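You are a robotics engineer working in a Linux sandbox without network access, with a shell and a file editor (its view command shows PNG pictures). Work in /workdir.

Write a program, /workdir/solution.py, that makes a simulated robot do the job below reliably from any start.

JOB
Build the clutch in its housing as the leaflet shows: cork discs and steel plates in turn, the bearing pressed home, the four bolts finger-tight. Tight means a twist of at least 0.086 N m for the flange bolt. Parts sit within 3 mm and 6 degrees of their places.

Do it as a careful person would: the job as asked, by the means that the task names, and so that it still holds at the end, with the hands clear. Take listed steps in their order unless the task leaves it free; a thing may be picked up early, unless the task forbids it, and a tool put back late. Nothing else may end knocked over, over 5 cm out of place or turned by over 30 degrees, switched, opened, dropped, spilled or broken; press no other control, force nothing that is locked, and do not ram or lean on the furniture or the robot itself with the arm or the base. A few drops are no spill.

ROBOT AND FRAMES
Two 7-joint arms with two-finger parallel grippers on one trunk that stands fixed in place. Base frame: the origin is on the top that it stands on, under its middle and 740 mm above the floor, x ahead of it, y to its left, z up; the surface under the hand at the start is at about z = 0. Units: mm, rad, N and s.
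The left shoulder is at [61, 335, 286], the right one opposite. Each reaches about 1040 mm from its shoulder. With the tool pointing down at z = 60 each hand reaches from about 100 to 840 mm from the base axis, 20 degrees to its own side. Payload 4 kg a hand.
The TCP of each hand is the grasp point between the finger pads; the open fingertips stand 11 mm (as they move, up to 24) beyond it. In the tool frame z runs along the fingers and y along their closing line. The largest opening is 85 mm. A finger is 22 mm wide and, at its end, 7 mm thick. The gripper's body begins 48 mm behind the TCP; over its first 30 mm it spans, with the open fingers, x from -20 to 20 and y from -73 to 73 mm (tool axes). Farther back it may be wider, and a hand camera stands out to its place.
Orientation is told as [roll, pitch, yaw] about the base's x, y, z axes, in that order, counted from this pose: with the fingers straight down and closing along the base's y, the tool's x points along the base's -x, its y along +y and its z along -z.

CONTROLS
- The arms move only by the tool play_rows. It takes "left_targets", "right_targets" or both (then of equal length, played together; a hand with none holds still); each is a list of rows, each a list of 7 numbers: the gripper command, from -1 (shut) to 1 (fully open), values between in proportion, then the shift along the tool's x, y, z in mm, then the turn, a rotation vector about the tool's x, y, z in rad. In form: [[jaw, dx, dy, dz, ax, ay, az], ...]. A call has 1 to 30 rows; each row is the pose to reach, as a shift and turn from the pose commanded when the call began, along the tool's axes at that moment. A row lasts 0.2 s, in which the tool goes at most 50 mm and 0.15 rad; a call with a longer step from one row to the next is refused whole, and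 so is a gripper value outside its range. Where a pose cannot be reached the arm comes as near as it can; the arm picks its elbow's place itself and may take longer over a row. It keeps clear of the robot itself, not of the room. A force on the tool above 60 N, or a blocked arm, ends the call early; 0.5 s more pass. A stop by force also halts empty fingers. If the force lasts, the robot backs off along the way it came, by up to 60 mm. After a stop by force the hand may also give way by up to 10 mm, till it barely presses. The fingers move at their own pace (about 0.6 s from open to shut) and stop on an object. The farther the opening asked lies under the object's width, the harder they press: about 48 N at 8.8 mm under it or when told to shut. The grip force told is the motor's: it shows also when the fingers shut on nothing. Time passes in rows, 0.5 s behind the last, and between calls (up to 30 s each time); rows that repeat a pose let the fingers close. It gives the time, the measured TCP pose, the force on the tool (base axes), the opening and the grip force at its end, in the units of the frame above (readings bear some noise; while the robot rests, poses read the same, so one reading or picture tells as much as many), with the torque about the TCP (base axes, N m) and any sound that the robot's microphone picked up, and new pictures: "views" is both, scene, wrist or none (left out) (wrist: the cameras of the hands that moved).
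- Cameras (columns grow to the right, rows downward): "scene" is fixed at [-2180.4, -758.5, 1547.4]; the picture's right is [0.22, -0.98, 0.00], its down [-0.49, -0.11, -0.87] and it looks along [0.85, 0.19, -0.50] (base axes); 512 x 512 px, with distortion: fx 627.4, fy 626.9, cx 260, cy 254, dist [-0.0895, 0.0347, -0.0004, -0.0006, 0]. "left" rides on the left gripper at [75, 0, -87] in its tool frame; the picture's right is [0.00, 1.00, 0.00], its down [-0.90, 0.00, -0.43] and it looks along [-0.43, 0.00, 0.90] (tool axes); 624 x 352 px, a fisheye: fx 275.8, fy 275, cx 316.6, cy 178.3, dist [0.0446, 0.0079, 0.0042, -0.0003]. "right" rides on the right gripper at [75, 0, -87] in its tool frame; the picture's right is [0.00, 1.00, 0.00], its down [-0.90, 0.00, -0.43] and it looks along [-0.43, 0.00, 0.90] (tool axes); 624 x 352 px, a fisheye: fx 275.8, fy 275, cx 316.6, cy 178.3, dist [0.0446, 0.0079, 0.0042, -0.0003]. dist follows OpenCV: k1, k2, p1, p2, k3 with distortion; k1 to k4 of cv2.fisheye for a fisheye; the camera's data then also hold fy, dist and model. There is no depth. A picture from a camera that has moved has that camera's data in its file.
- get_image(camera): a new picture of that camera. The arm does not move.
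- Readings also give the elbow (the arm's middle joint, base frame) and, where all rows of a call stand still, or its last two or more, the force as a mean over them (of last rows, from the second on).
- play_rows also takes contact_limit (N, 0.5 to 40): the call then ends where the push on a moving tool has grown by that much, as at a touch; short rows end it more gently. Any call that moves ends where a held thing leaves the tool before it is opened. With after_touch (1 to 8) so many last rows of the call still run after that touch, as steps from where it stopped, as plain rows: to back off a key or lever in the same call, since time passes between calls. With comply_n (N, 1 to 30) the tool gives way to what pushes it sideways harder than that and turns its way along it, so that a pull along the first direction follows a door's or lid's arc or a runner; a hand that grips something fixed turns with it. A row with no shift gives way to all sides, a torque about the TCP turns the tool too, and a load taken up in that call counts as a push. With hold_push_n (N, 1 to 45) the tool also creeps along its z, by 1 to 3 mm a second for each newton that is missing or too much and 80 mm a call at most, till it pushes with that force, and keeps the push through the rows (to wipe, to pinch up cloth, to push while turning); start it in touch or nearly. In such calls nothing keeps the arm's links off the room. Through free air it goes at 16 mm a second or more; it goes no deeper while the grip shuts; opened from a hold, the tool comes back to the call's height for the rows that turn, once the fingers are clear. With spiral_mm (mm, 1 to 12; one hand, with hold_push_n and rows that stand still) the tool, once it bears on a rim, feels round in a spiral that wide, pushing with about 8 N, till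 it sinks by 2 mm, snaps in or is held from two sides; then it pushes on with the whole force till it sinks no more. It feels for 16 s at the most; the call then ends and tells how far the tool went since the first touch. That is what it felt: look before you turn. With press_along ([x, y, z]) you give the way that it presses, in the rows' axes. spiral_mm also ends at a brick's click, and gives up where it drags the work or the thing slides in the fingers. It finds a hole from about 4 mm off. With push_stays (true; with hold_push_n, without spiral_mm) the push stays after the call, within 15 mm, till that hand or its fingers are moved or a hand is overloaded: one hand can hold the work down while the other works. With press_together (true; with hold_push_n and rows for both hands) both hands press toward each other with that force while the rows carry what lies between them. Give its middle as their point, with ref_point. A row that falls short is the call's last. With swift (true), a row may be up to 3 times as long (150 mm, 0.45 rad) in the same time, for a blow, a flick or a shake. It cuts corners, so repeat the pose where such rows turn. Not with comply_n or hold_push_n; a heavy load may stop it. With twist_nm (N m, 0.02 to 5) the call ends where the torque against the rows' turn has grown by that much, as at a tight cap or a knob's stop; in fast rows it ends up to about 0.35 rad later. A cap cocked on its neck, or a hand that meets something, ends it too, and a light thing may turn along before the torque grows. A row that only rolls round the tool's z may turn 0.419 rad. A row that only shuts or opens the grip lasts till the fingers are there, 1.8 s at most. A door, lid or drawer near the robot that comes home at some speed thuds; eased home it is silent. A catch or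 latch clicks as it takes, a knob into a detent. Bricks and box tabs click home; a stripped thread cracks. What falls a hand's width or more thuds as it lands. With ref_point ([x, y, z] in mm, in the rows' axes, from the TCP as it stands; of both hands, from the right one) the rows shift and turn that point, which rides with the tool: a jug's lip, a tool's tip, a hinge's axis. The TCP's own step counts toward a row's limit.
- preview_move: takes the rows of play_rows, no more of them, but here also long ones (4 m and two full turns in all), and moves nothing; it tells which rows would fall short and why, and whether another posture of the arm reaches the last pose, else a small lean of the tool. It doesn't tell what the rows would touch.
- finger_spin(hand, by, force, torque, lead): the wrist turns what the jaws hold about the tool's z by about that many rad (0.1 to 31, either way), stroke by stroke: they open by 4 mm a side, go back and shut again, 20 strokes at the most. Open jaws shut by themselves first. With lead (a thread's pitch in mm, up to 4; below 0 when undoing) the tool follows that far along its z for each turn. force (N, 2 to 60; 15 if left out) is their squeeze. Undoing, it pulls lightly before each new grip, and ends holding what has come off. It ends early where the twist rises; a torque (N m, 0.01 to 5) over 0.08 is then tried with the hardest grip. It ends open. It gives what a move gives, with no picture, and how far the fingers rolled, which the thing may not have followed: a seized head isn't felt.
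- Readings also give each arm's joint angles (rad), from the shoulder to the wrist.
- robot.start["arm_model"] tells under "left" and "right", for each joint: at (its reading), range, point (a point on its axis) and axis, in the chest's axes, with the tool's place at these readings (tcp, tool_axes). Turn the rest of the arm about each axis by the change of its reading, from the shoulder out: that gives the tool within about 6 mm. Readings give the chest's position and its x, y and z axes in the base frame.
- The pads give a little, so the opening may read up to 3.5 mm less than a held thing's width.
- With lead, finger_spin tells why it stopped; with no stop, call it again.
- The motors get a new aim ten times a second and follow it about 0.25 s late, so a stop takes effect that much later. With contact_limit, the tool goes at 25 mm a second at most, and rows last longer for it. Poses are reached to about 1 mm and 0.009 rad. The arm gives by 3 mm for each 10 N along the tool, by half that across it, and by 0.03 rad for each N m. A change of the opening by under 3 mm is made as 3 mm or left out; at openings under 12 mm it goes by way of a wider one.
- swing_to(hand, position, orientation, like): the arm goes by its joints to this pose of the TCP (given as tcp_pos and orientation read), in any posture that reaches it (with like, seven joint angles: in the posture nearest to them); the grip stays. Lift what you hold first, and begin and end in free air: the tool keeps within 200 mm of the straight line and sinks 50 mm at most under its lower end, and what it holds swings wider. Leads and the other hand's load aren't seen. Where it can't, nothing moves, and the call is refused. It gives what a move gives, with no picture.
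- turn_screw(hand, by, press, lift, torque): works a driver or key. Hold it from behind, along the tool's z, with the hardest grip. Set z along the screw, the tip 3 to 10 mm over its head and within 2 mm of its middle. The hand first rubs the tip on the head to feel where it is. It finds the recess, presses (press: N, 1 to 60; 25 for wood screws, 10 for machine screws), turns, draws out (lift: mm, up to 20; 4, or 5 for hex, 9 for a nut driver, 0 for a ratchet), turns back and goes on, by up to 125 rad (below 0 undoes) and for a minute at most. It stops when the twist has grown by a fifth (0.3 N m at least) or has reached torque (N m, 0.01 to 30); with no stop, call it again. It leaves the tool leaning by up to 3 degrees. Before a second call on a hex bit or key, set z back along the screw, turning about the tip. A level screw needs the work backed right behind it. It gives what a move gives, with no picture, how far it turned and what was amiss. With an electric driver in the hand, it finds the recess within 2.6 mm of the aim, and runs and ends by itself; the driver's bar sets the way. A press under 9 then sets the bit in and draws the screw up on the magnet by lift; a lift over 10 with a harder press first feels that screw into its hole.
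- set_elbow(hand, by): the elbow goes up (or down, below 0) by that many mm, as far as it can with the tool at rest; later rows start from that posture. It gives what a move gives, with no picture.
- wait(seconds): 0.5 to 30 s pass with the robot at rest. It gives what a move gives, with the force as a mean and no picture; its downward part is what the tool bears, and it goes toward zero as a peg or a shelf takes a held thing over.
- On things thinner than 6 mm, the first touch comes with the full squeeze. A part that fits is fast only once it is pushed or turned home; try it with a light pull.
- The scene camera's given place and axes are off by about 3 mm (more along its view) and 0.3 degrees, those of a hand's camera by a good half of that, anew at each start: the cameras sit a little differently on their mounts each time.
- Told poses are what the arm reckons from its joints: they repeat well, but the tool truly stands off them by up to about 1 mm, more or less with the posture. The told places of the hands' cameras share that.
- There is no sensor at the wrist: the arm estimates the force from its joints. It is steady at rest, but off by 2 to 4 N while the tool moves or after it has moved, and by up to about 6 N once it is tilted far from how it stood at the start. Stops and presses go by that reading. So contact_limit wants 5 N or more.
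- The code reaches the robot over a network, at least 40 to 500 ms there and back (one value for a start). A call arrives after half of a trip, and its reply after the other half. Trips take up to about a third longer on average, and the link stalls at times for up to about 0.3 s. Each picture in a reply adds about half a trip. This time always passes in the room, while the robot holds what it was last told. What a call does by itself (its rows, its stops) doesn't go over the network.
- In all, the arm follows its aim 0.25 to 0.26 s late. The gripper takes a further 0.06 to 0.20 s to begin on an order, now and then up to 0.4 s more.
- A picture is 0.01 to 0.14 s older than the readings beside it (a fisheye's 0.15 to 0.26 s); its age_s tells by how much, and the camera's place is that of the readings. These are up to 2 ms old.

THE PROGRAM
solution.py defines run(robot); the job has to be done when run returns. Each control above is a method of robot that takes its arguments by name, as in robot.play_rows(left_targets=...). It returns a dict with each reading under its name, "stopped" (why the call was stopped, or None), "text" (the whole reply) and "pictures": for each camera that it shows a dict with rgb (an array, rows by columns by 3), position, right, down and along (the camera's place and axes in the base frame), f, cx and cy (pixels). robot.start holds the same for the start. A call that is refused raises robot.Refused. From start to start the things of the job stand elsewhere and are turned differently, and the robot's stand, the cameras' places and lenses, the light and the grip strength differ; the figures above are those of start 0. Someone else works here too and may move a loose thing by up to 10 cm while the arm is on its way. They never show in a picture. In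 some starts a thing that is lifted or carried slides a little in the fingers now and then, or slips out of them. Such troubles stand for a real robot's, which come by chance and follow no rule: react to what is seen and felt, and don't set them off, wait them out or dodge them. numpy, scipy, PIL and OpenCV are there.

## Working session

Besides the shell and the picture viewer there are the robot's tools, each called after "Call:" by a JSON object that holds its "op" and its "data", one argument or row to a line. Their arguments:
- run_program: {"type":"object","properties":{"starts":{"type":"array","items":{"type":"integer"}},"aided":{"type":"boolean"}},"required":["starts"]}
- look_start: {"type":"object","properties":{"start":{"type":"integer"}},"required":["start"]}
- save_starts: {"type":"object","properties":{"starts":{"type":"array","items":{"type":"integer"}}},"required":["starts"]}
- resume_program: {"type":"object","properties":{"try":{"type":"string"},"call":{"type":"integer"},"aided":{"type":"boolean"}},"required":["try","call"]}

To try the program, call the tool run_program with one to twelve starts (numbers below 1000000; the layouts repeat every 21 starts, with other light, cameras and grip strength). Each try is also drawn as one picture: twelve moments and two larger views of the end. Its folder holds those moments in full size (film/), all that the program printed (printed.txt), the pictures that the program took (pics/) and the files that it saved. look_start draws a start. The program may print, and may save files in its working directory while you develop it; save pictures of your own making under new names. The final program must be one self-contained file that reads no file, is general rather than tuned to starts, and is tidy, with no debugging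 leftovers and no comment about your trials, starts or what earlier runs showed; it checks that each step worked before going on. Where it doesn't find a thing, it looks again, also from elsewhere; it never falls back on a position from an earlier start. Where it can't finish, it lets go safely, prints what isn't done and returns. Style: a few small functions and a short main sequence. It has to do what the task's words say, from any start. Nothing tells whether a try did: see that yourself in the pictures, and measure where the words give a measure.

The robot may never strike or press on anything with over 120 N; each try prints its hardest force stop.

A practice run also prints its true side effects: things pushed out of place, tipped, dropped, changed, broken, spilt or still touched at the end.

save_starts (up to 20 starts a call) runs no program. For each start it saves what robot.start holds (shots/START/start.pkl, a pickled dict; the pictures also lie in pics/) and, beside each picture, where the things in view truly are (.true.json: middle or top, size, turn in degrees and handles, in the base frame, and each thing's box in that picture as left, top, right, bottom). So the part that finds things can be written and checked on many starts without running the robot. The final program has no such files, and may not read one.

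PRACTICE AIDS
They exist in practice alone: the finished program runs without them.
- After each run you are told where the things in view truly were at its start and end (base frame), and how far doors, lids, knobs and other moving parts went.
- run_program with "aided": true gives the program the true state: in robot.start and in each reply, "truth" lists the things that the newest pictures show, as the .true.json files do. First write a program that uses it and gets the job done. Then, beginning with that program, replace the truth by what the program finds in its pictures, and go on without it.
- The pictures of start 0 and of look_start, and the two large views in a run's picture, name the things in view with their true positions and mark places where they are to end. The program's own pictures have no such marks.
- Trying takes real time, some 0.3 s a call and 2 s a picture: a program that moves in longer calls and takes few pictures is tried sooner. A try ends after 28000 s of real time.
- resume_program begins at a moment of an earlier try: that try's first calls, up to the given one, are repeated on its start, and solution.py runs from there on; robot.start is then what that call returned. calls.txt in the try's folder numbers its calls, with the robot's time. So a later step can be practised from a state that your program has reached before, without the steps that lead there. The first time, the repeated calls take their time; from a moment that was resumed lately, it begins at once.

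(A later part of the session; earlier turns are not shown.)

```bash
cd /workdir; ls; wc -l src/*.py; cat src/a_geometry.py src/b_parts.py
```

```text
__pycache__
build.sh
dev.py
exp.py
harness.py
lab.py
main.py
old
pics
runs
shots
solution.py
src
start0
tmp
  105 src/a_geometry.py
  141 src/b_parts.py
  203 src/c_view.py
  142 src/d_find.py
  165 src/e_arm.py
  201 src/f_bench.py
  105 src/g_plan.py
  281 src/h_job.py
 1343 total
"""Builds the clutch in its housing, step by step as the leaflet shows.

Poses are 4 x 4 matrices in the base frame, in mm. Each part is found by its colour in the hand
cameras' pictures, measured by fitting its edges, carried with a grasp that suits both ends of the
way, and looked at again once it is in.
"""
from dataclasses import dataclass
from functools import cache, cached_property
from itertools import product

import cv2
import numpy as np
from numpy import cos, pi, radians, sin
from numpy.linalg import inv, norm
from scipy import ndimage
from scipy.spatial.transform import Rotation

UP = np.array([0.0, 0.0, 1.0])


class Trouble(Exception):
    """A step did not work; it may be tried again."""


# ---------------------------------------------------------------- geometry

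def turn(x=0.0, y=0.0, z=0.0):
    """The pose that turns by this rotation vector."""
    pose = np.eye(4)
    pose[:3, :3] = cv2.Rodrigues(np.array([x, y, z], float))[0]
    return pose


def shift(x=0.0, y=0.0, z=0.0):
    pose = np.eye(4)
    pose[:3, 3] = x, y, z
    return pose


def moved(pose, points):
    return np.asarray(points, float) @ pose[:3, :3].T + pose[:3, 3]


def rotvec(pose):
    return Rotation.from_matrix(pose[:3, :3]).as_rotvec()


def motion(step, about):
    """The motion that turns by step[3:] about a point and shifts by step[:3], in base axes."""
    return shift(*(about + step[:3])) @ turn(*step[3:]) @ shift(*-about)


def step_between(start, end):
    return np.r_[end[:3, 3] - start[:3, 3], rotvec(end @ inv(start))]


def straight(start, end, pace, turning):
    """Poses on the straight way from start to end, at most pace mm and turning rad apart."""
    step = step_between(start, end)
    count = int(max(norm(step[:3]) / pace, norm(step[3:]) / turning)) + 1
    return [motion(step * k / count, start[:3, 3]) @ start for k in range(1, count + 1)]


def unit(vectors):
    return vectors / (norm(vectors, axis=-1, keepdims=True) + 1e-12)


def around(count, first=0.0):
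    return first + np.arange(count) * 2 * pi / count


def wrapped(angle):
    return (angle + pi) % (2 * pi) - pi


def lean(pose):
    return np.arccos(np.clip(pose[2, 2], -1, 1))


def leaning(toward, by):
    """The turn that leans z toward this bearing and keeps y level."""
    return turn(z=toward) @ turn(y=by)


def gap(a, b):
    """The level distance between points."""
    return norm(np.asarray(a)[..., :2] - np.asarray(b)[..., :2], axis=-1)


def lattice(*axes):
    """All points whose coordinates are taken from the axes."""
    return np.stack(np.meshgrid(*axes, indexing='ij'), -1).astype(float)


def block(low, high, spacing):
    """Points that fill a box."""
    return lattice(*[np.linspace(a, b, int(abs(b - a) / spacing) + 2) for a, b in zip(low, high)]).reshape(-1, 3)


DOWN = turn(y=pi)


def tool_axes(yaw, pitch=0.0):
    """The tool pointing down, its camera looking toward yaw; pitch swings the fingers that way."""
    return turn(z=yaw) @ turn(y=-pitch) @ DOWN


# ---------------------------------------------------------------- the parts

def arc(radius, z, angles=None, at=(0, 0)):
    """Points on a level circle, each with its tangent."""
    a = around(max(20, int(radius * 1.3))) if angles is None else np.ravel(angles)
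    return np.c_[at[0] + radius * cos(a), at[1] + radius * sin(a), z + 0 * a, -sin(a), cos(a), 0 * a]


def line(start, end, count):
    start, end = np.array(start, float), np.array(end, float)
    points = start + (np.arange(count)[:, None] + 0.5) / count * (end - start)
    return np.c_[points, np.tile(unit(end - start), (count, 1))]


def placed(pose, edges):
    return np.c_[moved(pose, edges[:, :3]), edges[:, 3:] @ pose[:3, :3].T]


def repeated(count, *edges):
    """The edges, repeated evenly round the z axis."""
    return np.vstack([placed(turn(z=a), np.vstack(edges)) for a in around(count)])


@dataclass(eq=False)
class Kind:
    """A kind of part, standing on its origin the way it is built in."""
    name: str
    colour: str
    face: tuple          # the ring that shows its colour from above: inner radius, outer radius, height
    tubes: list          # its body: inner radius, outer radius, bottom, top, and x, y where off the axis
    edges: list          # points on its sharp edges, with tangents
    grips: list = ()     # where the pads take it: a frame with y along their line, width, depth of the tips, cost
    folds: int = 0       # how many ways round it fits; 0 for any
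    sides: list = ()     # the tubes whose walls make its outline; it is then told by its outline alone
    leans: tuple = (0,)  # the leans at which it lies still, in degrees

    def __post_init__(self):
        self.tubes = np.array([tuple(tube) + (0, 0)[:6 - len(tube)] for tube in self.tubes], float)
        self.edges = np.vstack(self.edges)
        self.radius, self.height = self.tubes[:, 1].max(), self.tubes[:, 3].max()
        self.small = self.radius < 12
        self.colours = [self.colour] + ['wood'] * (self.colour in ('gold', 'cork'))
        self.body = np.vstack([arc(r, z, around(int(r * 2) + 6), at)[:, :3] for inner, outer, bottom, top, *at in self.tubes
                               for r, z in block((inner, bottom, 0), (outer, top, 0), 3.5)[::2, :2]])

    def distance(self, points):
        """About how far points in the part's frame lie outside it; below 0 inside."""
        inner, outer, bottom, top, x, y = self.tubes.T
        r = np.hypot(points[..., :1] - x, points[..., 1:2] - y)
        z = points[..., 2:]
        radial = np.maximum(r - outer, np.where(inner > 0, inner - r, -outer))
        return np.maximum(radial, np.maximum(z - top, bottom - z)).min(-1)

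    def outline(self, eye):
        """The edges, and the walls' outlines as seen from eye in the part's frame."""
        walls = [self.edges]
        for _, radius, bottom, top, _, _ in self.tubes[list(self.sides)]:
            spread = np.arccos(radius / max(np.hypot(*eye[:2]), radius))
            for a in np.arctan2(eye[1], eye[0]) + np.array([-spread, spread] if spread else []):
                at = radius * cos(a), radius * sin(a)
                walls.append(line((*at, bottom + 1), (*at, top - 1), int(min(8, (top - bottom) / 1.6))))
        return np.vstack(walls)

    def resting(self, axes, point):
        """The pose with these axes in which the part stands on the level of the point, its middle over it."""
        return shift(*point) @ shift(*-moved(axes, (0, 0, self.height / 2))[:2],
                                     -moved(axes, self.body)[:, 2].min()) @ axes


def by_wall(angle, radius, z, width):
    """The two grips on a ring's wall, with the camera on either side."""
    return [(turn(z=angle) @ shift(radius, 0, z) @ turn(z=side), width, 3.5, 0) for side in (pi / 2, -pi / 2)]


def by_ends(length):
    return shift(z=length / 2) @ turn(x=pi / 2), length, 3.5, 1


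POSTS = [(24 * cos(a), 24 * sin(a)) for a in radians([45, 225, 135, 315])]
WALL = radians(np.linspace(9, 36, 6))

HOUSING = Kind(
    'housing', 'red', (68, 79, 8), [(56, 61.5, 34, 68), (0, 66, 0, 34), (0, 8, 34, 62), (0, 113, 0, 8)],
    [repeated(8, arc(61.5, 68, WALL), arc(57.5, 68, WALL)), repeated(4, line((80, -78, 8), (80, 78, 8), 18))], folds=4)
WASHER = Kind(
    'thrust washer', 'gold', (12, 19, 4), [(11, 20, 0, 4)], [arc(20, 3.7), arc(11.4, 4)],
    [(shift(z=2), 40, 3.5, 0)], folds=2)
CENTRE = Kind(
    'clutch centre', 'steel', (0, 54, 5),
    [(8, 54, 0, 4.5), (33, 37, 0, 27), (8, 15, 0, 23)] + [(3, 5, 0, 54, *at) for at in POSTS],
    [arc(53.6, 4.5), arc(32.7, 27), arc(36.8, 27), arc(15, 23)] + [arc(3, 54, at=at) for at in POSTS],
    [(turn(z=pi / 4) @ shift(z=44), 58, 10, 0)], folds=4)
CORK = Kind(
    'cork disc', 'cork', (44, 54, 3), [(43.5, 55, 0, 3)],
    [arc(43.5, 3), repeated(8, arc(55, 3, radians(np.linspace(10, 35, 5))), line((61, -5, 2.5), (61, 5, 2.5), 3),
                            line((56, 6, 2.5), (60.5, 6, 2.5), 2), line((56, -6, 2.5), (60.5, -6, 2.5), 2))],
    by_wall(pi / 8, 48.5, 1.5, 13), folds=8)
STEEL = Kind(
    'steel plate', 'steel', (41, 53, 2), [(37.5, 54, 0, 2)],
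    [arc(54, 2), repeated(16, arc(41, 2, radians([-2, 2])), arc(37.5, 2, radians([8.5, 14])),
                          line((38.5, 3.6, 2), (40, 3.6, 2), 1), line((38.5, -3.6, 2), (40, -3.6, 2), 1))],
    by_wall(0, 45, 1, 18), folds=16)
PLATE = Kind(
    'spring plate', 'steel', (0, 54, 8), [(6, 55, 0, 8), (11, 14.5, 8, 18)],
    [arc(55, 8), arc(14.5, 18), arc(12, 18)] + [arc(5.35, 8, at=at) for at in POSTS],
    [(shift(z=13), 29, 3.5, 0)], folds=4)
BEARING = Kind(
    'bearing', 'blue', (6, 10, 9), [(0, 11, 0, 9)], [arc(9.6, 9, around(28)), arc(6.3, 9), arc(10.9, 0.5)],
    [(shift(z=7), 22, 3.5, 0)])
PIN = Kind(
    'lifter pin', 'black', (0, 6, 11), [(0, 6.8, 8, 17), (0, 3.8, 1, 8), (0, 2.8, 0, 1)],
    [arc(6.7, 16.9), arc(6.7, 8), arc(3.75, 1), arc(2.8, 0)],
    [(shift(z=12.5), 13.6, 3.5, 0), by_ends(17)], sides=[0, 1], leans=(0, 68, 90, 180))
SPRING = Kind(
    'spring', 'green', (0, 8, 12), [(0, 8.4, 0, 24)], [arc(8.4, 0.3), arc(8.4, 23.7)],
    [(shift(z=19), 16.8, 7, 0), by_ends(24)], sides=[0], leans=(0, 90))
BOLT = Kind(
    'flange bolt', 'gold', (0, 7, 15), [(0, 9.5, 14, 15.8), (0, 2.9, 1.3, 14), (0, 6, 15.8, 23.8), (0, 1.9, 0, 1.3)],
    [arc(9.4, 14.1, around(28)), arc(9.4, 15.6, around(28)), arc(1.9, 0.1, around(10)), arc(2.85, 1.4, around(10)),
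     repeated(6, line((-3.46, 6, 23.8), (3.46, 6, 23.8), 3), line((6.9, 0, 17), (6.9, 0, 23.3), 3))],
    [(shift(z=19.8), 12, 2.5, 0), (shift(z=14.9), 19, 5, 1.5), by_ends(23.8)], folds=2, sides=[1], leans=(106.4, 180))


@dataclass(eq=False)
class Thing:
    kind: Kind
    pose: np.ndarray
    score: float = 0.0

    def distance(self, points):
        return self.kind.distance(moved(inv(self.pose), points))

    @property
    def middle(self):
        return moved(self.pose, (0, 0, self.kind.height / 2))

    @property
    def body(self):
        return moved(self.pose, self.kind.body)
```

```bash
cd /workdir; cat src/c_view.py src/d_find.py
```

```text
# ---------------------------------------------------------------- pictures

MOUNT = shift(75, 0, -87.3) @ turn(y=-radians(25.5)) @ turn(z=pi / 2)
PAD_EDGES = np.vstack([edge for s in (1, -1) for edge in (
    line((11, s * 49.4, -25), (11, s * 49.4, -1), 8), line((11, s * 44.2, -25), (11, s * 44.2, 7), 8),
    line((11, s * 44.5, -25.8), (11, s * 48.2, -25.8), 4), line((11, s * 42.8, 8.1), (11, s * 44.2, 8.1), 3),
    line((-11, s * 42.8, -13), (-11, s * 42.8, 8), 8), line((-7, s * 42.55, 11.3), (7, s * 42.55, 11.3), 6))])
# Blocks that make a finger: half its width, its thickness, and from where to where behind its tip.
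FINGER = ((11, 7, 0, 38), (7.5, 13, 5, 38), (15, 19, 38, 46), (19, 34, 46, 95))
# How high things of a colour stand; its shades, as logarithms of red / green, blue / green and green against the bench's.
COLOURS = {'bench': (-1, (0, 0, -0.3)), 'steel': (18, (0.15, -0.13, 0.35)), 'black': (17, (0.13, -0.08, -0.7)),
           'cork': (15, (0.36, -0.3, 0)), 'wood': (13, (0.36, -0.5, 0.3)), 'gold': (20, (0.36, -0.76, 0)),
           'green': (25, (-0.24, -0.42, -0.4)), 'red': (21, (0.9, -0.15, -0.5)),
           'blue': (10, (-0.08, 0.17, -0.3), (0.09, 0.05, 0.5))}
DISC = cv2.getStructuringElement(cv2.MORPH_ELLIPSE, (11, 11))


def tip(opening):
    """How far the fingertips stand beyond the TCP."""
    return np.sqrt(57.0 ** 2 - (opening / 2 - 5.6) ** 2) - 32.6


def finger_distance(points, opening):
    """About how far points in the tool's frame lie outside the fingers."""
    x, y, behind = np.abs(points[..., 0]), np.abs(points[..., 1]) - opening / 2, tip(opening) - points[..., 2]
    return np.min([np.max([x - half, y - thick, -y, start - behind], 0) for half, thick, start, _ in FINGER], 0)


class View:
    """A hand camera's picture, with where the camera and the fingers were."""

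    def __init__(self, picture, tool, opening, mount, bench):
        self.picture, self.tool, self.opening, self.mount, self.bench = picture, tool, opening, mount, bench
        self.pose = tool @ mount
        self.eye = self.pose[:3, 3]
        self.focal = np.array([picture['f'], picture['fy']])
        self.centre = np.array([picture['cx'], picture['cy']])
        self.bend = np.r_[np.array(picture['dist'])[::-1], 1]
        self.rgb = cv2.GaussianBlur(np.asarray(picture['rgb'], np.float32), (0, 0), 0.6)
        self.size = np.array(self.rgb.shape[1::-1])
        self.masks, self.contrasts = {}, {}

    def from_tool(self):
        """The same view in the tool's frame."""
        return View(self.picture, np.eye(4), self.opening, self.mount, self.bench)

    def project(self, points):
        p = (points - self.eye) @ self.pose[:3, :3]
        r = np.hypot(p[..., 0], p[..., 1]) + 1e-9
        angle = np.arctan2(r, p[..., 2])
        return self.centre + self.focal * p[..., :2] * (angle * np.polyval(self.bend, angle ** 2) / r)[..., None]

    def nearest(self, pixels):
        """The rows and columns nearest to the pixels; the picture's border for those outside it."""
        whole = np.clip(np.rint(pixels), 0, self.size - 1).astype(int)
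        return whole[..., 1], whole[..., 0]

    def read(self, image, points):
        return image[self.nearest(self.project(points))]

    @cached_property
    def blind(self):
        """The pixels that show the fingers or lie at the picture's border."""
        blind = np.array(norm(lattice(*map(np.arange, self.size)) - self.centre, axis=-1).T > 300, np.uint8, order='C')
        blind[:3] = blind[-25:] = blind[:, :3] = blind[:, -3:] = 1
        for (half, thick, start, end), side in product(FINGER, (-1, 1)):
            inner = self.opening / 2
            corners = block((-half, side * inner, tip(self.opening) - start),
                            (half, side * (inner + thick), tip(self.opening) - end), 10)
            pixels = np.rint(self.project(moved(self.tool, corners))).astype(np.int32)
            cv2.fillConvexPoly(blind, cv2.convexHull(pixels), 1)
        return cv2.dilate(blind, np.ones((5, 5))) > 0

    @cached_property
    def colours(self):
        """For each pixel, the number of its colour; -1 where the view is blind."""
        red, green, blue = cv2.split(np.log((self.rgb + 8) / (self.bench + 8)).astype(np.float32))
        misses = [np.min([(red - green - r) ** 2 + (blue - green - b) ** 2 + (0.12 * (green - g)) ** 2
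                          for r, b, g in shades], 0) for _, *shades in COLOURS.values()]
        return np.where(self.blind, -1, np.argmin(misses, 0)).astype(np.int8)

    def mask(self, kind):
        """The pixels that show the colour of a kind of part, with small holes filled."""
        if kind not in self.masks:
            same = np.isin(self.colours, [list(COLOURS).index(colour) for colour in kind.colours])
            self.masks[kind] = cv2.morphologyEx(same.astype(np.float32), cv2.MORPH_CLOSE, DISC)
        return self.masks[kind]

    def contrast(self, kind):
        """For eight directions, how much the picture changes at every pixel; or the mask, for a part told by outline."""
        key = kind if kind and kind.sides else None
        if key not in self.contrasts:
            soft = cv2.GaussianBlur(60 * self.mask(key) if key else self.rgb, (0, 0), 1.3 if key else 0.8)
            dx, dy = (np.atleast_3d(cv2.Sobel(soft, -1, *order)) / 3 for order in ((1, 0), (0, 1)))
            change = np.array([norm(dx * cos(a) + dy * sin(a), axis=-1) for a in around(16)[:8]], np.float32)
            self.contrasts[key] = np.sqrt(np.minimum(change, 70))
        return self.contrasts[key]

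    def silhouette(self, thing):
        """The pixels that the thing covers."""
        image = np.zeros(self.rgb.shape[:2], np.uint8)
        for _, radius, bottom, top, *at in thing.kind.tubes:
            rims = np.vstack([arc(radius, z, at=at)[:, :3] for z in (bottom, top)])
            pixels = np.rint(8 * self.project(moved(thing.pose, rims))).astype(np.int32)
            cv2.fillConvexPoly(image, cv2.convexHull(pixels), 1, shift=3)
        return image

    def sees(self, points, things=()):
        """Which of the points are in the picture and hidden by neither the fingers nor the things."""
        pixels = self.project(points)
        clear = (np.abs(pixels - self.size / 2) < self.size / 2 - 4).all(-1) & (norm(pixels - self.centre, axis=-1) < 300)
        ray = unit(self.eye - points)[:, None]
        for thing in things:
            steps = np.r_[1:8:0.7, 8:70:1.8][:, None]
            clear[clear] = thing.distance(points[clear, None] + steps * ray[clear]).min(1) > -0.35
        steps = np.minimum(np.r_[70:140:2.0][:, None], norm(points - self.eye, axis=1)[:, None, None] - 1.5)
        return clear & (finger_distance(moved(inv(self.tool), self.eye - steps * ray), self.opening).min(1) > 0.4)

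    def edges_of(self, thing, others=()):
        """The thing's edges that the view shows."""
        edges = placed(thing.pose, thing.kind.outline(moved(inv(thing.pose), self.eye)))
        if thing.kind.sides:
            behind = edges[:, None, :3] + np.r_[1:28:0.7][:, None] * unit(edges[:, :3] - self.eye)[:, None]
            edges = edges[thing.distance(behind).min(1) > -0.35]
        return edges[self.sees(edges[:, :3], {thing, *others})]

    def across(self, edges):
        """The edge points' pixels, and the directions across the edges there."""
        pixels = self.project(edges[:, :3])
        along = unit(self.project(edges[:, :3] + 0.05 * edges[:, 3:]) - pixels)
        return pixels, along[:, ::-1] * (-1, 1)

    def match(self, edges, offsets, kind=None):
        """For each offset of the edges, how well they then lie on the picture's."""
        normal = self.across(edges)[1]
        direction = np.rint(np.arctan2(normal[:, 1], normal[:, 0]) * 8 / pi).astype(int) % 8
        strength = self.contrast(kind)[(direction, *self.nearest(self.project(edges[:, :3] + offsets[:, None])))]
        return strength.sum(1) / max(len(edges), 15)

    def find_edges(self, edges, reach):
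        """For each edge point, how many pixels off the picture's edge lies, and how strong that is."""
        pixels, normal = self.across(edges)
        steps = np.arange(-reach - 1.5, reach + 1.51, 0.5)
        at = (pixels[:, None] + steps[:, None] * normal[:, None]).T[::-1]
        profile = np.array([ndimage.map_coordinates(self.rgb[..., k], at, order=1, mode='nearest') for k in range(3)]).T
        slope = norm(profile[:, 4:] - profile[:, :-4], axis=-1)
        before, here, after, steps = slope[:, :-2], slope[:, 1:-1], slope[:, 2:], steps[3:-3]
        peaks = np.where((here >= before) & (here >= after), np.sqrt(here) * np.exp(-0.5 * (steps / reach) ** 2), 0)
        best = np.arange(len(edges)), peaks.argmax(1)
        between = (after - before)[best] / (2 * (2 * here - before - after)[best] + 1e-6)
        return steps[best[1]] + 0.5 * np.clip(between, -1, 1), np.where(peaks[best] > 0, here[best], 0)

    def pull(self, edges, reach, about):
        """Rows (Jacobian | offset | weight) for the step about a point that lays the edges on the picture's."""
        points = edges[:, :3]
        pixels, normal = self.across(edges)
        offset, strength = self.find_edges(edges, reach)
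        slope = np.stack([((self.project(points + d) - pixels) * normal).sum(1) for d in np.eye(3) * 0.01], 1) * 100
        return np.c_[slope, np.cross(points - about, slope), offset, np.clip(strength / 20 - 0.3, 0, 1) ** 2]


def robust_step(rows, reach, off, give):
    """The step that best meets the pulls, while off + step stays within about give."""
    slopes, offset, weight = rows[:, :6], rows[:, 6], rows[:, 7]
    step, stiffness = np.zeros(6), np.array(give, float) ** -2
    for _ in range(5):
        trusted = slopes.T * weight / (1 + ((offset - slopes @ step) / (0.3 * reach)) ** 2)
        step = np.linalg.solve(trusted @ slopes + np.diag(stiffness), trusted @ offset - off * stiffness)
    return step


def fit_together(things, views, others, give, reaches=(4, 3, 2, 1.5, 1.5)):
    """The motion that lays the things' edges on the views', and the share of them that then lie there."""
    step, about = np.zeros(6), things[0].middle
    for reach in (*reaches, None):
        there = [Thing(thing.kind, motion(step, about) @ thing.pose) for thing in things]
        edges = [np.vstack([view.edges_of(thing, [*there, *others]) for thing in there]) for view in views]
        if reach:
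            rows = np.vstack([view.pull(seen, reach, about + step[:3]) for view, seen in zip(views, edges)])
            step = step + robust_step(rows, reach, step, give)
    offset, strength = np.hstack([view.find_edges(seen, 1.5) for view, seen in zip(views, edges)])
    return motion(step, about), ((np.abs(offset) < 0.9) & (strength > 9)).sum() / max(len(offset), 15)


def fit(thing, views, others, give, reaches=(4, 3, 2, 1.5, 1.5)):
    change, score = fit_together([thing], views, others, give, reaches)
    return Thing(thing.kind, change @ thing.pose, score)


def calibrated(pictures):
    """Where a camera truly sits on its hand, told from the open fingers; and the bench's colour in it."""
    pixels = np.array([picture['rgb'] for picture in pictures], np.float32)
    red, green, blue = np.moveaxis(pixels, -1, 0)
    bench = np.median(pixels[(blue > 1.1 * red) & (blue > 0.95 * green) & (blue > 50)], 0)
    view = View({**pictures[0], 'rgb': 255 * (np.median(pixels, 0) / 255) ** 0.6}, np.eye(4), 85, MOUNT, bench)
    offsets = block((-5, -5, -5), (5, 5, 5), 0.5)
    step = np.r_[offsets[view.match(PAD_EDGES, offsets).argmax()], 0, 0, 0]
    for reach in (2, 1.5, 1.5, 1.5):
        rows = view.pull(placed(motion(step, 0 * UP), PAD_EDGES), reach, step[:3])
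        step = step + robust_step(rows, reach, step, (10, 10, 10, 0.004, 0.004, 0.004))
    return inv(motion(step, 0 * UP)) @ MOUNT, bench


# ---------------------------------------------------------------- finding and measuring

CELL = 2.0
FIXED = 1e-3
RAILS = 12


def shown(view, points, *colours):
    """Which of the points show one of the colours."""
    return np.isin(view.read(view.colours, points), [list(COLOURS).index(colour) for colour in colours])


def spots(kind, views, cells, levels):
    """The points over the cells where the views show the kind's colour in its shape: (match, point), best first."""
    inner, outer, _ = kind.face
    steps = CELL * np.arange(-(outer // CELL) - 5, outer // CELL + 6)
    r = norm(lattice(steps, steps), axis=-1)
    face, rim = (r >= inner) & (r <= outer), (abs(r - outer - 7) <= 2) | (abs(r - inner + 9) <= 3)

    def match(view, z):
        colours = view.read(view.colours, cells + z * UP)
        same = colours == list(COLOURS).index(kind.colour)
        alike = view.read(view.mask(kind), cells + z * UP) > 0 if kind.small else same
        return (cv2.filter2D(same.astype(np.float32), -1, face / face.sum())
                - cv2.filter2D((alike | (colours < 0)).astype(np.float32), -1, rim / rim.sum())).clip(0)

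    matches = np.array([np.sort([match(view, z) for view in views], 0)[-2:].mean(0) for z in levels])
    best, points = matches.max(0), cells + np.array(levels)[matches.argmax(0)][..., None] * UP
    found = []
    peaks = (best > 0.08) & (best == ndimage.maximum_filter(best, 7))
    for value, point in sorted(zip(best[peaks], points[peaks]), key=lambda spot: -spot[0]):
        if all(gap(point, other) > min(1.6 * kind.radius, 40) for _, other in found):
            found.append((value, point))
    return found


def orientations(kind):
    """The ways in which a loose part may be turned."""
    if kind.sides:
        return [leaning(a, by) for by in radians(range(0, 91 if kind is SPRING else 181, 15))
                for a in around(int(20 * sin(by)) + 1)]
    yaws = around(96)[:96 // kind.folds] if kind.folds > 2 else [0]
    tilts = [np.eye(4)] + [turn(0.16 * cos(a), 0.16 * sin(a)) for a in around(6)]
    return [tilt @ turn(z=yaw) for yaw in yaws for tilt in (tilts if kind is not HOUSING else tilts[:1])]


def likeness(thing, views, others=()):
    """How well the part's colour in the views covers its face, or agrees with its silhouette."""
    kind = thing.kind
    if kind.sides:
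        both = either = 0
        for view in views:
            inside = view.silhouette(thing)
            near = (cv2.dilate(inside, DISC) > 0) & ~view.blind
            both += np.minimum(inside, view.mask(kind))[near].sum()
            either += np.maximum(inside, view.mask(kind))[near].sum()
        return both / max(either, 100)
    inner, outer, z = kind.face
    points = moved(thing.pose, np.vstack([arc(r, z)[:, :3] for r in np.linspace(inner + 1, outer - 1, 3)]))
    hits = np.hstack([shown(view, points[view.sees(points, [thing, *others])], *kind.colours) for view in views])
    return hits.sum() / max(len(hits), 15)


def merit(thing, views, others):
    return thing.score + (5 if thing.kind.sides else 1) * likeness(thing, views, others)


def at_rest(thing, views, others):
    """The thing, set to the nearest lean and level at which such a part lies, and fitted there."""
    kind, pose = thing.kind, thing.pose
    toward = np.arctan2(pose[1, 2], pose[0, 2])
    rest = radians(min(kind.leans, key=lambda degrees: abs(radians(degrees) - lean(pose))))
    axes = leaning(toward, rest) @ inv(leaning(toward, lean(pose))) @ shift(*-pose[:3, 3]) @ pose
    bottom = thing.middle[2] - moved(kind.resting(axes, 0 * UP), (0, 0, kind.height / 2))[2]
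    level = 0 if bottom < 4.5 else RAILS if abs(bottom - RAILS) < 2.5 and kind in (CORK, STEEL) else bottom
    guess = Thing(kind, kind.resting(axes, (*thing.middle[:2], level)))
    return fit(guess, views, others, (3, 3, 2 if level == bottom else 0.05, FIXED, FIXED, 0.2), (2, 1.5, 1.5))


def measure(kind, point, views, others):
    """The part whose coloured face lies near the point, fitted to the views."""
    offsets = lattice(*[np.arange(-2.4, 2.5, 1.2)] * 2, np.arange(-6, 6.1, 1.5)).reshape(-1, 3)
    guesses = []
    for axes in orientations(kind):
        guess = Thing(kind, shift(*point) @ axes @ shift(z=-kind.face[2]))
        matches = sum(view.match(view.edges_of(guess), offsets, kind) for view in views)
        guesses.append((matches.max(), Thing(kind, shift(*offsets[matches.argmax()]) @ guess.pose)))
    guesses.sort(key=lambda guess: -guess[0])
    reaches = (2, 1.5, 1.5) if kind.small else (4, 3, 2, 1.5, 1.5)
    free = [fit(guess, views, others, (3, 3, 3, 0.1, 0.1, 0.1), reaches) for _, guess in guesses[:5]]
    rested = [at_rest(thing, views, others) for thing in free + [guess for _, guess in guesses[:5] if kind.small]]
    thing = max(free + rested, key=lambda thing: merit(thing, views, others) + (thing in rested) * (0.3 if kind.small else 0.12))
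    if kind.small:
        toward = np.arctan2(thing.pose[1, 2], thing.pose[0, 2])
        thing.pose = shift(*thing.pose[:3, 3]) @ leaning(toward, lean(thing.pose))
    if kind is WASHER:
        thing.pose = thing.pose @ turn(z=board_bearing(thing, views) - pi / 2)
    return thing


def board_bearing(washer, views):
    """Which way the board under the washer runs: the pads are clear of its battens only along it."""
    angles = around(48)
    wood = sum(shown(view, moved(washer.pose, arc(31, -8, angles)[:, :3]), 'wood', 'cork', 'gold') for view in views)
    return np.angle(wood @ np.exp(2j * angles)) / 2


def convincing(thing, views, others):
    return thing.score > 0.4 and likeness(thing, views, others) > (0.65 if thing.kind.sides else 0.45)


def clutter(views, thing=None):
    """A function that tells up to what height other things may stand at points, by the colours there."""
    images = []
    for view in views:
        heights = np.array([colour[0] for colour in COLOURS.values()] + [26], np.float32)[view.colours]
        for point in thing.body if thing else ():
            radius = 2.8 * view.focal[0] / norm(point - view.eye)
            cv2.circle(heights, np.rint(view.project(point)).astype(int).tolist(), round(radius), -1, -1)
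        images.append(cv2.dilate(cv2.erode(heights, np.ones((4, 4))), np.ones((8, 8))))
    return lambda points: np.min([view.read(image, points) for view, image in zip(views, images)], 0)


def bench_and_leaflet(views, cells):
    """The cells where loose parts may lie; the frame of the leaflet's foot, and half its width."""
    bare = np.any([shown(view, cells, 'bench') for view in views], 0).astype(np.uint8)
    _, labels, stats, _ = cv2.connectedComponentsWithStats(cv2.morphologyEx(bare, cv2.MORPH_OPEN, np.ones((9, 9))))
    left, top, width, height, _ = stats[1 + stats[1:, 4].argmax()]
    bench = np.zeros(bare.shape, bool)
    bench[top + 5:top + height - 5, left + 5:left + width - 5] = True
    covered = (bench & (bare == 0) & (cells[..., 0] > 400)).astype(np.uint8)
    covered = cv2.morphologyEx(covered, cv2.MORPH_OPEN, np.ones((62, 62)))
    if not covered.any():
        raise Trouble('the leaflet was not found')
    corners = cv2.boxPoints(cv2.minAreaRect(cells[covered > 0][:, :2].astype(np.float32)))
    right, left = sorted(sorted(corners, key=lambda corner: corner[0])[:2], key=lambda corner: corner[1])
    foot = shift(*(left + right) / 2) @ turn(z=np.arctan2(right[0] - left[0], left[1] - right[1]))
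    half = norm(left - right) / 2
    local = moved(inv(foot), cells)
    return bench & ((local[..., 0] < -3) | (np.abs(local[..., 1]) > half + 3)), foot, half
```

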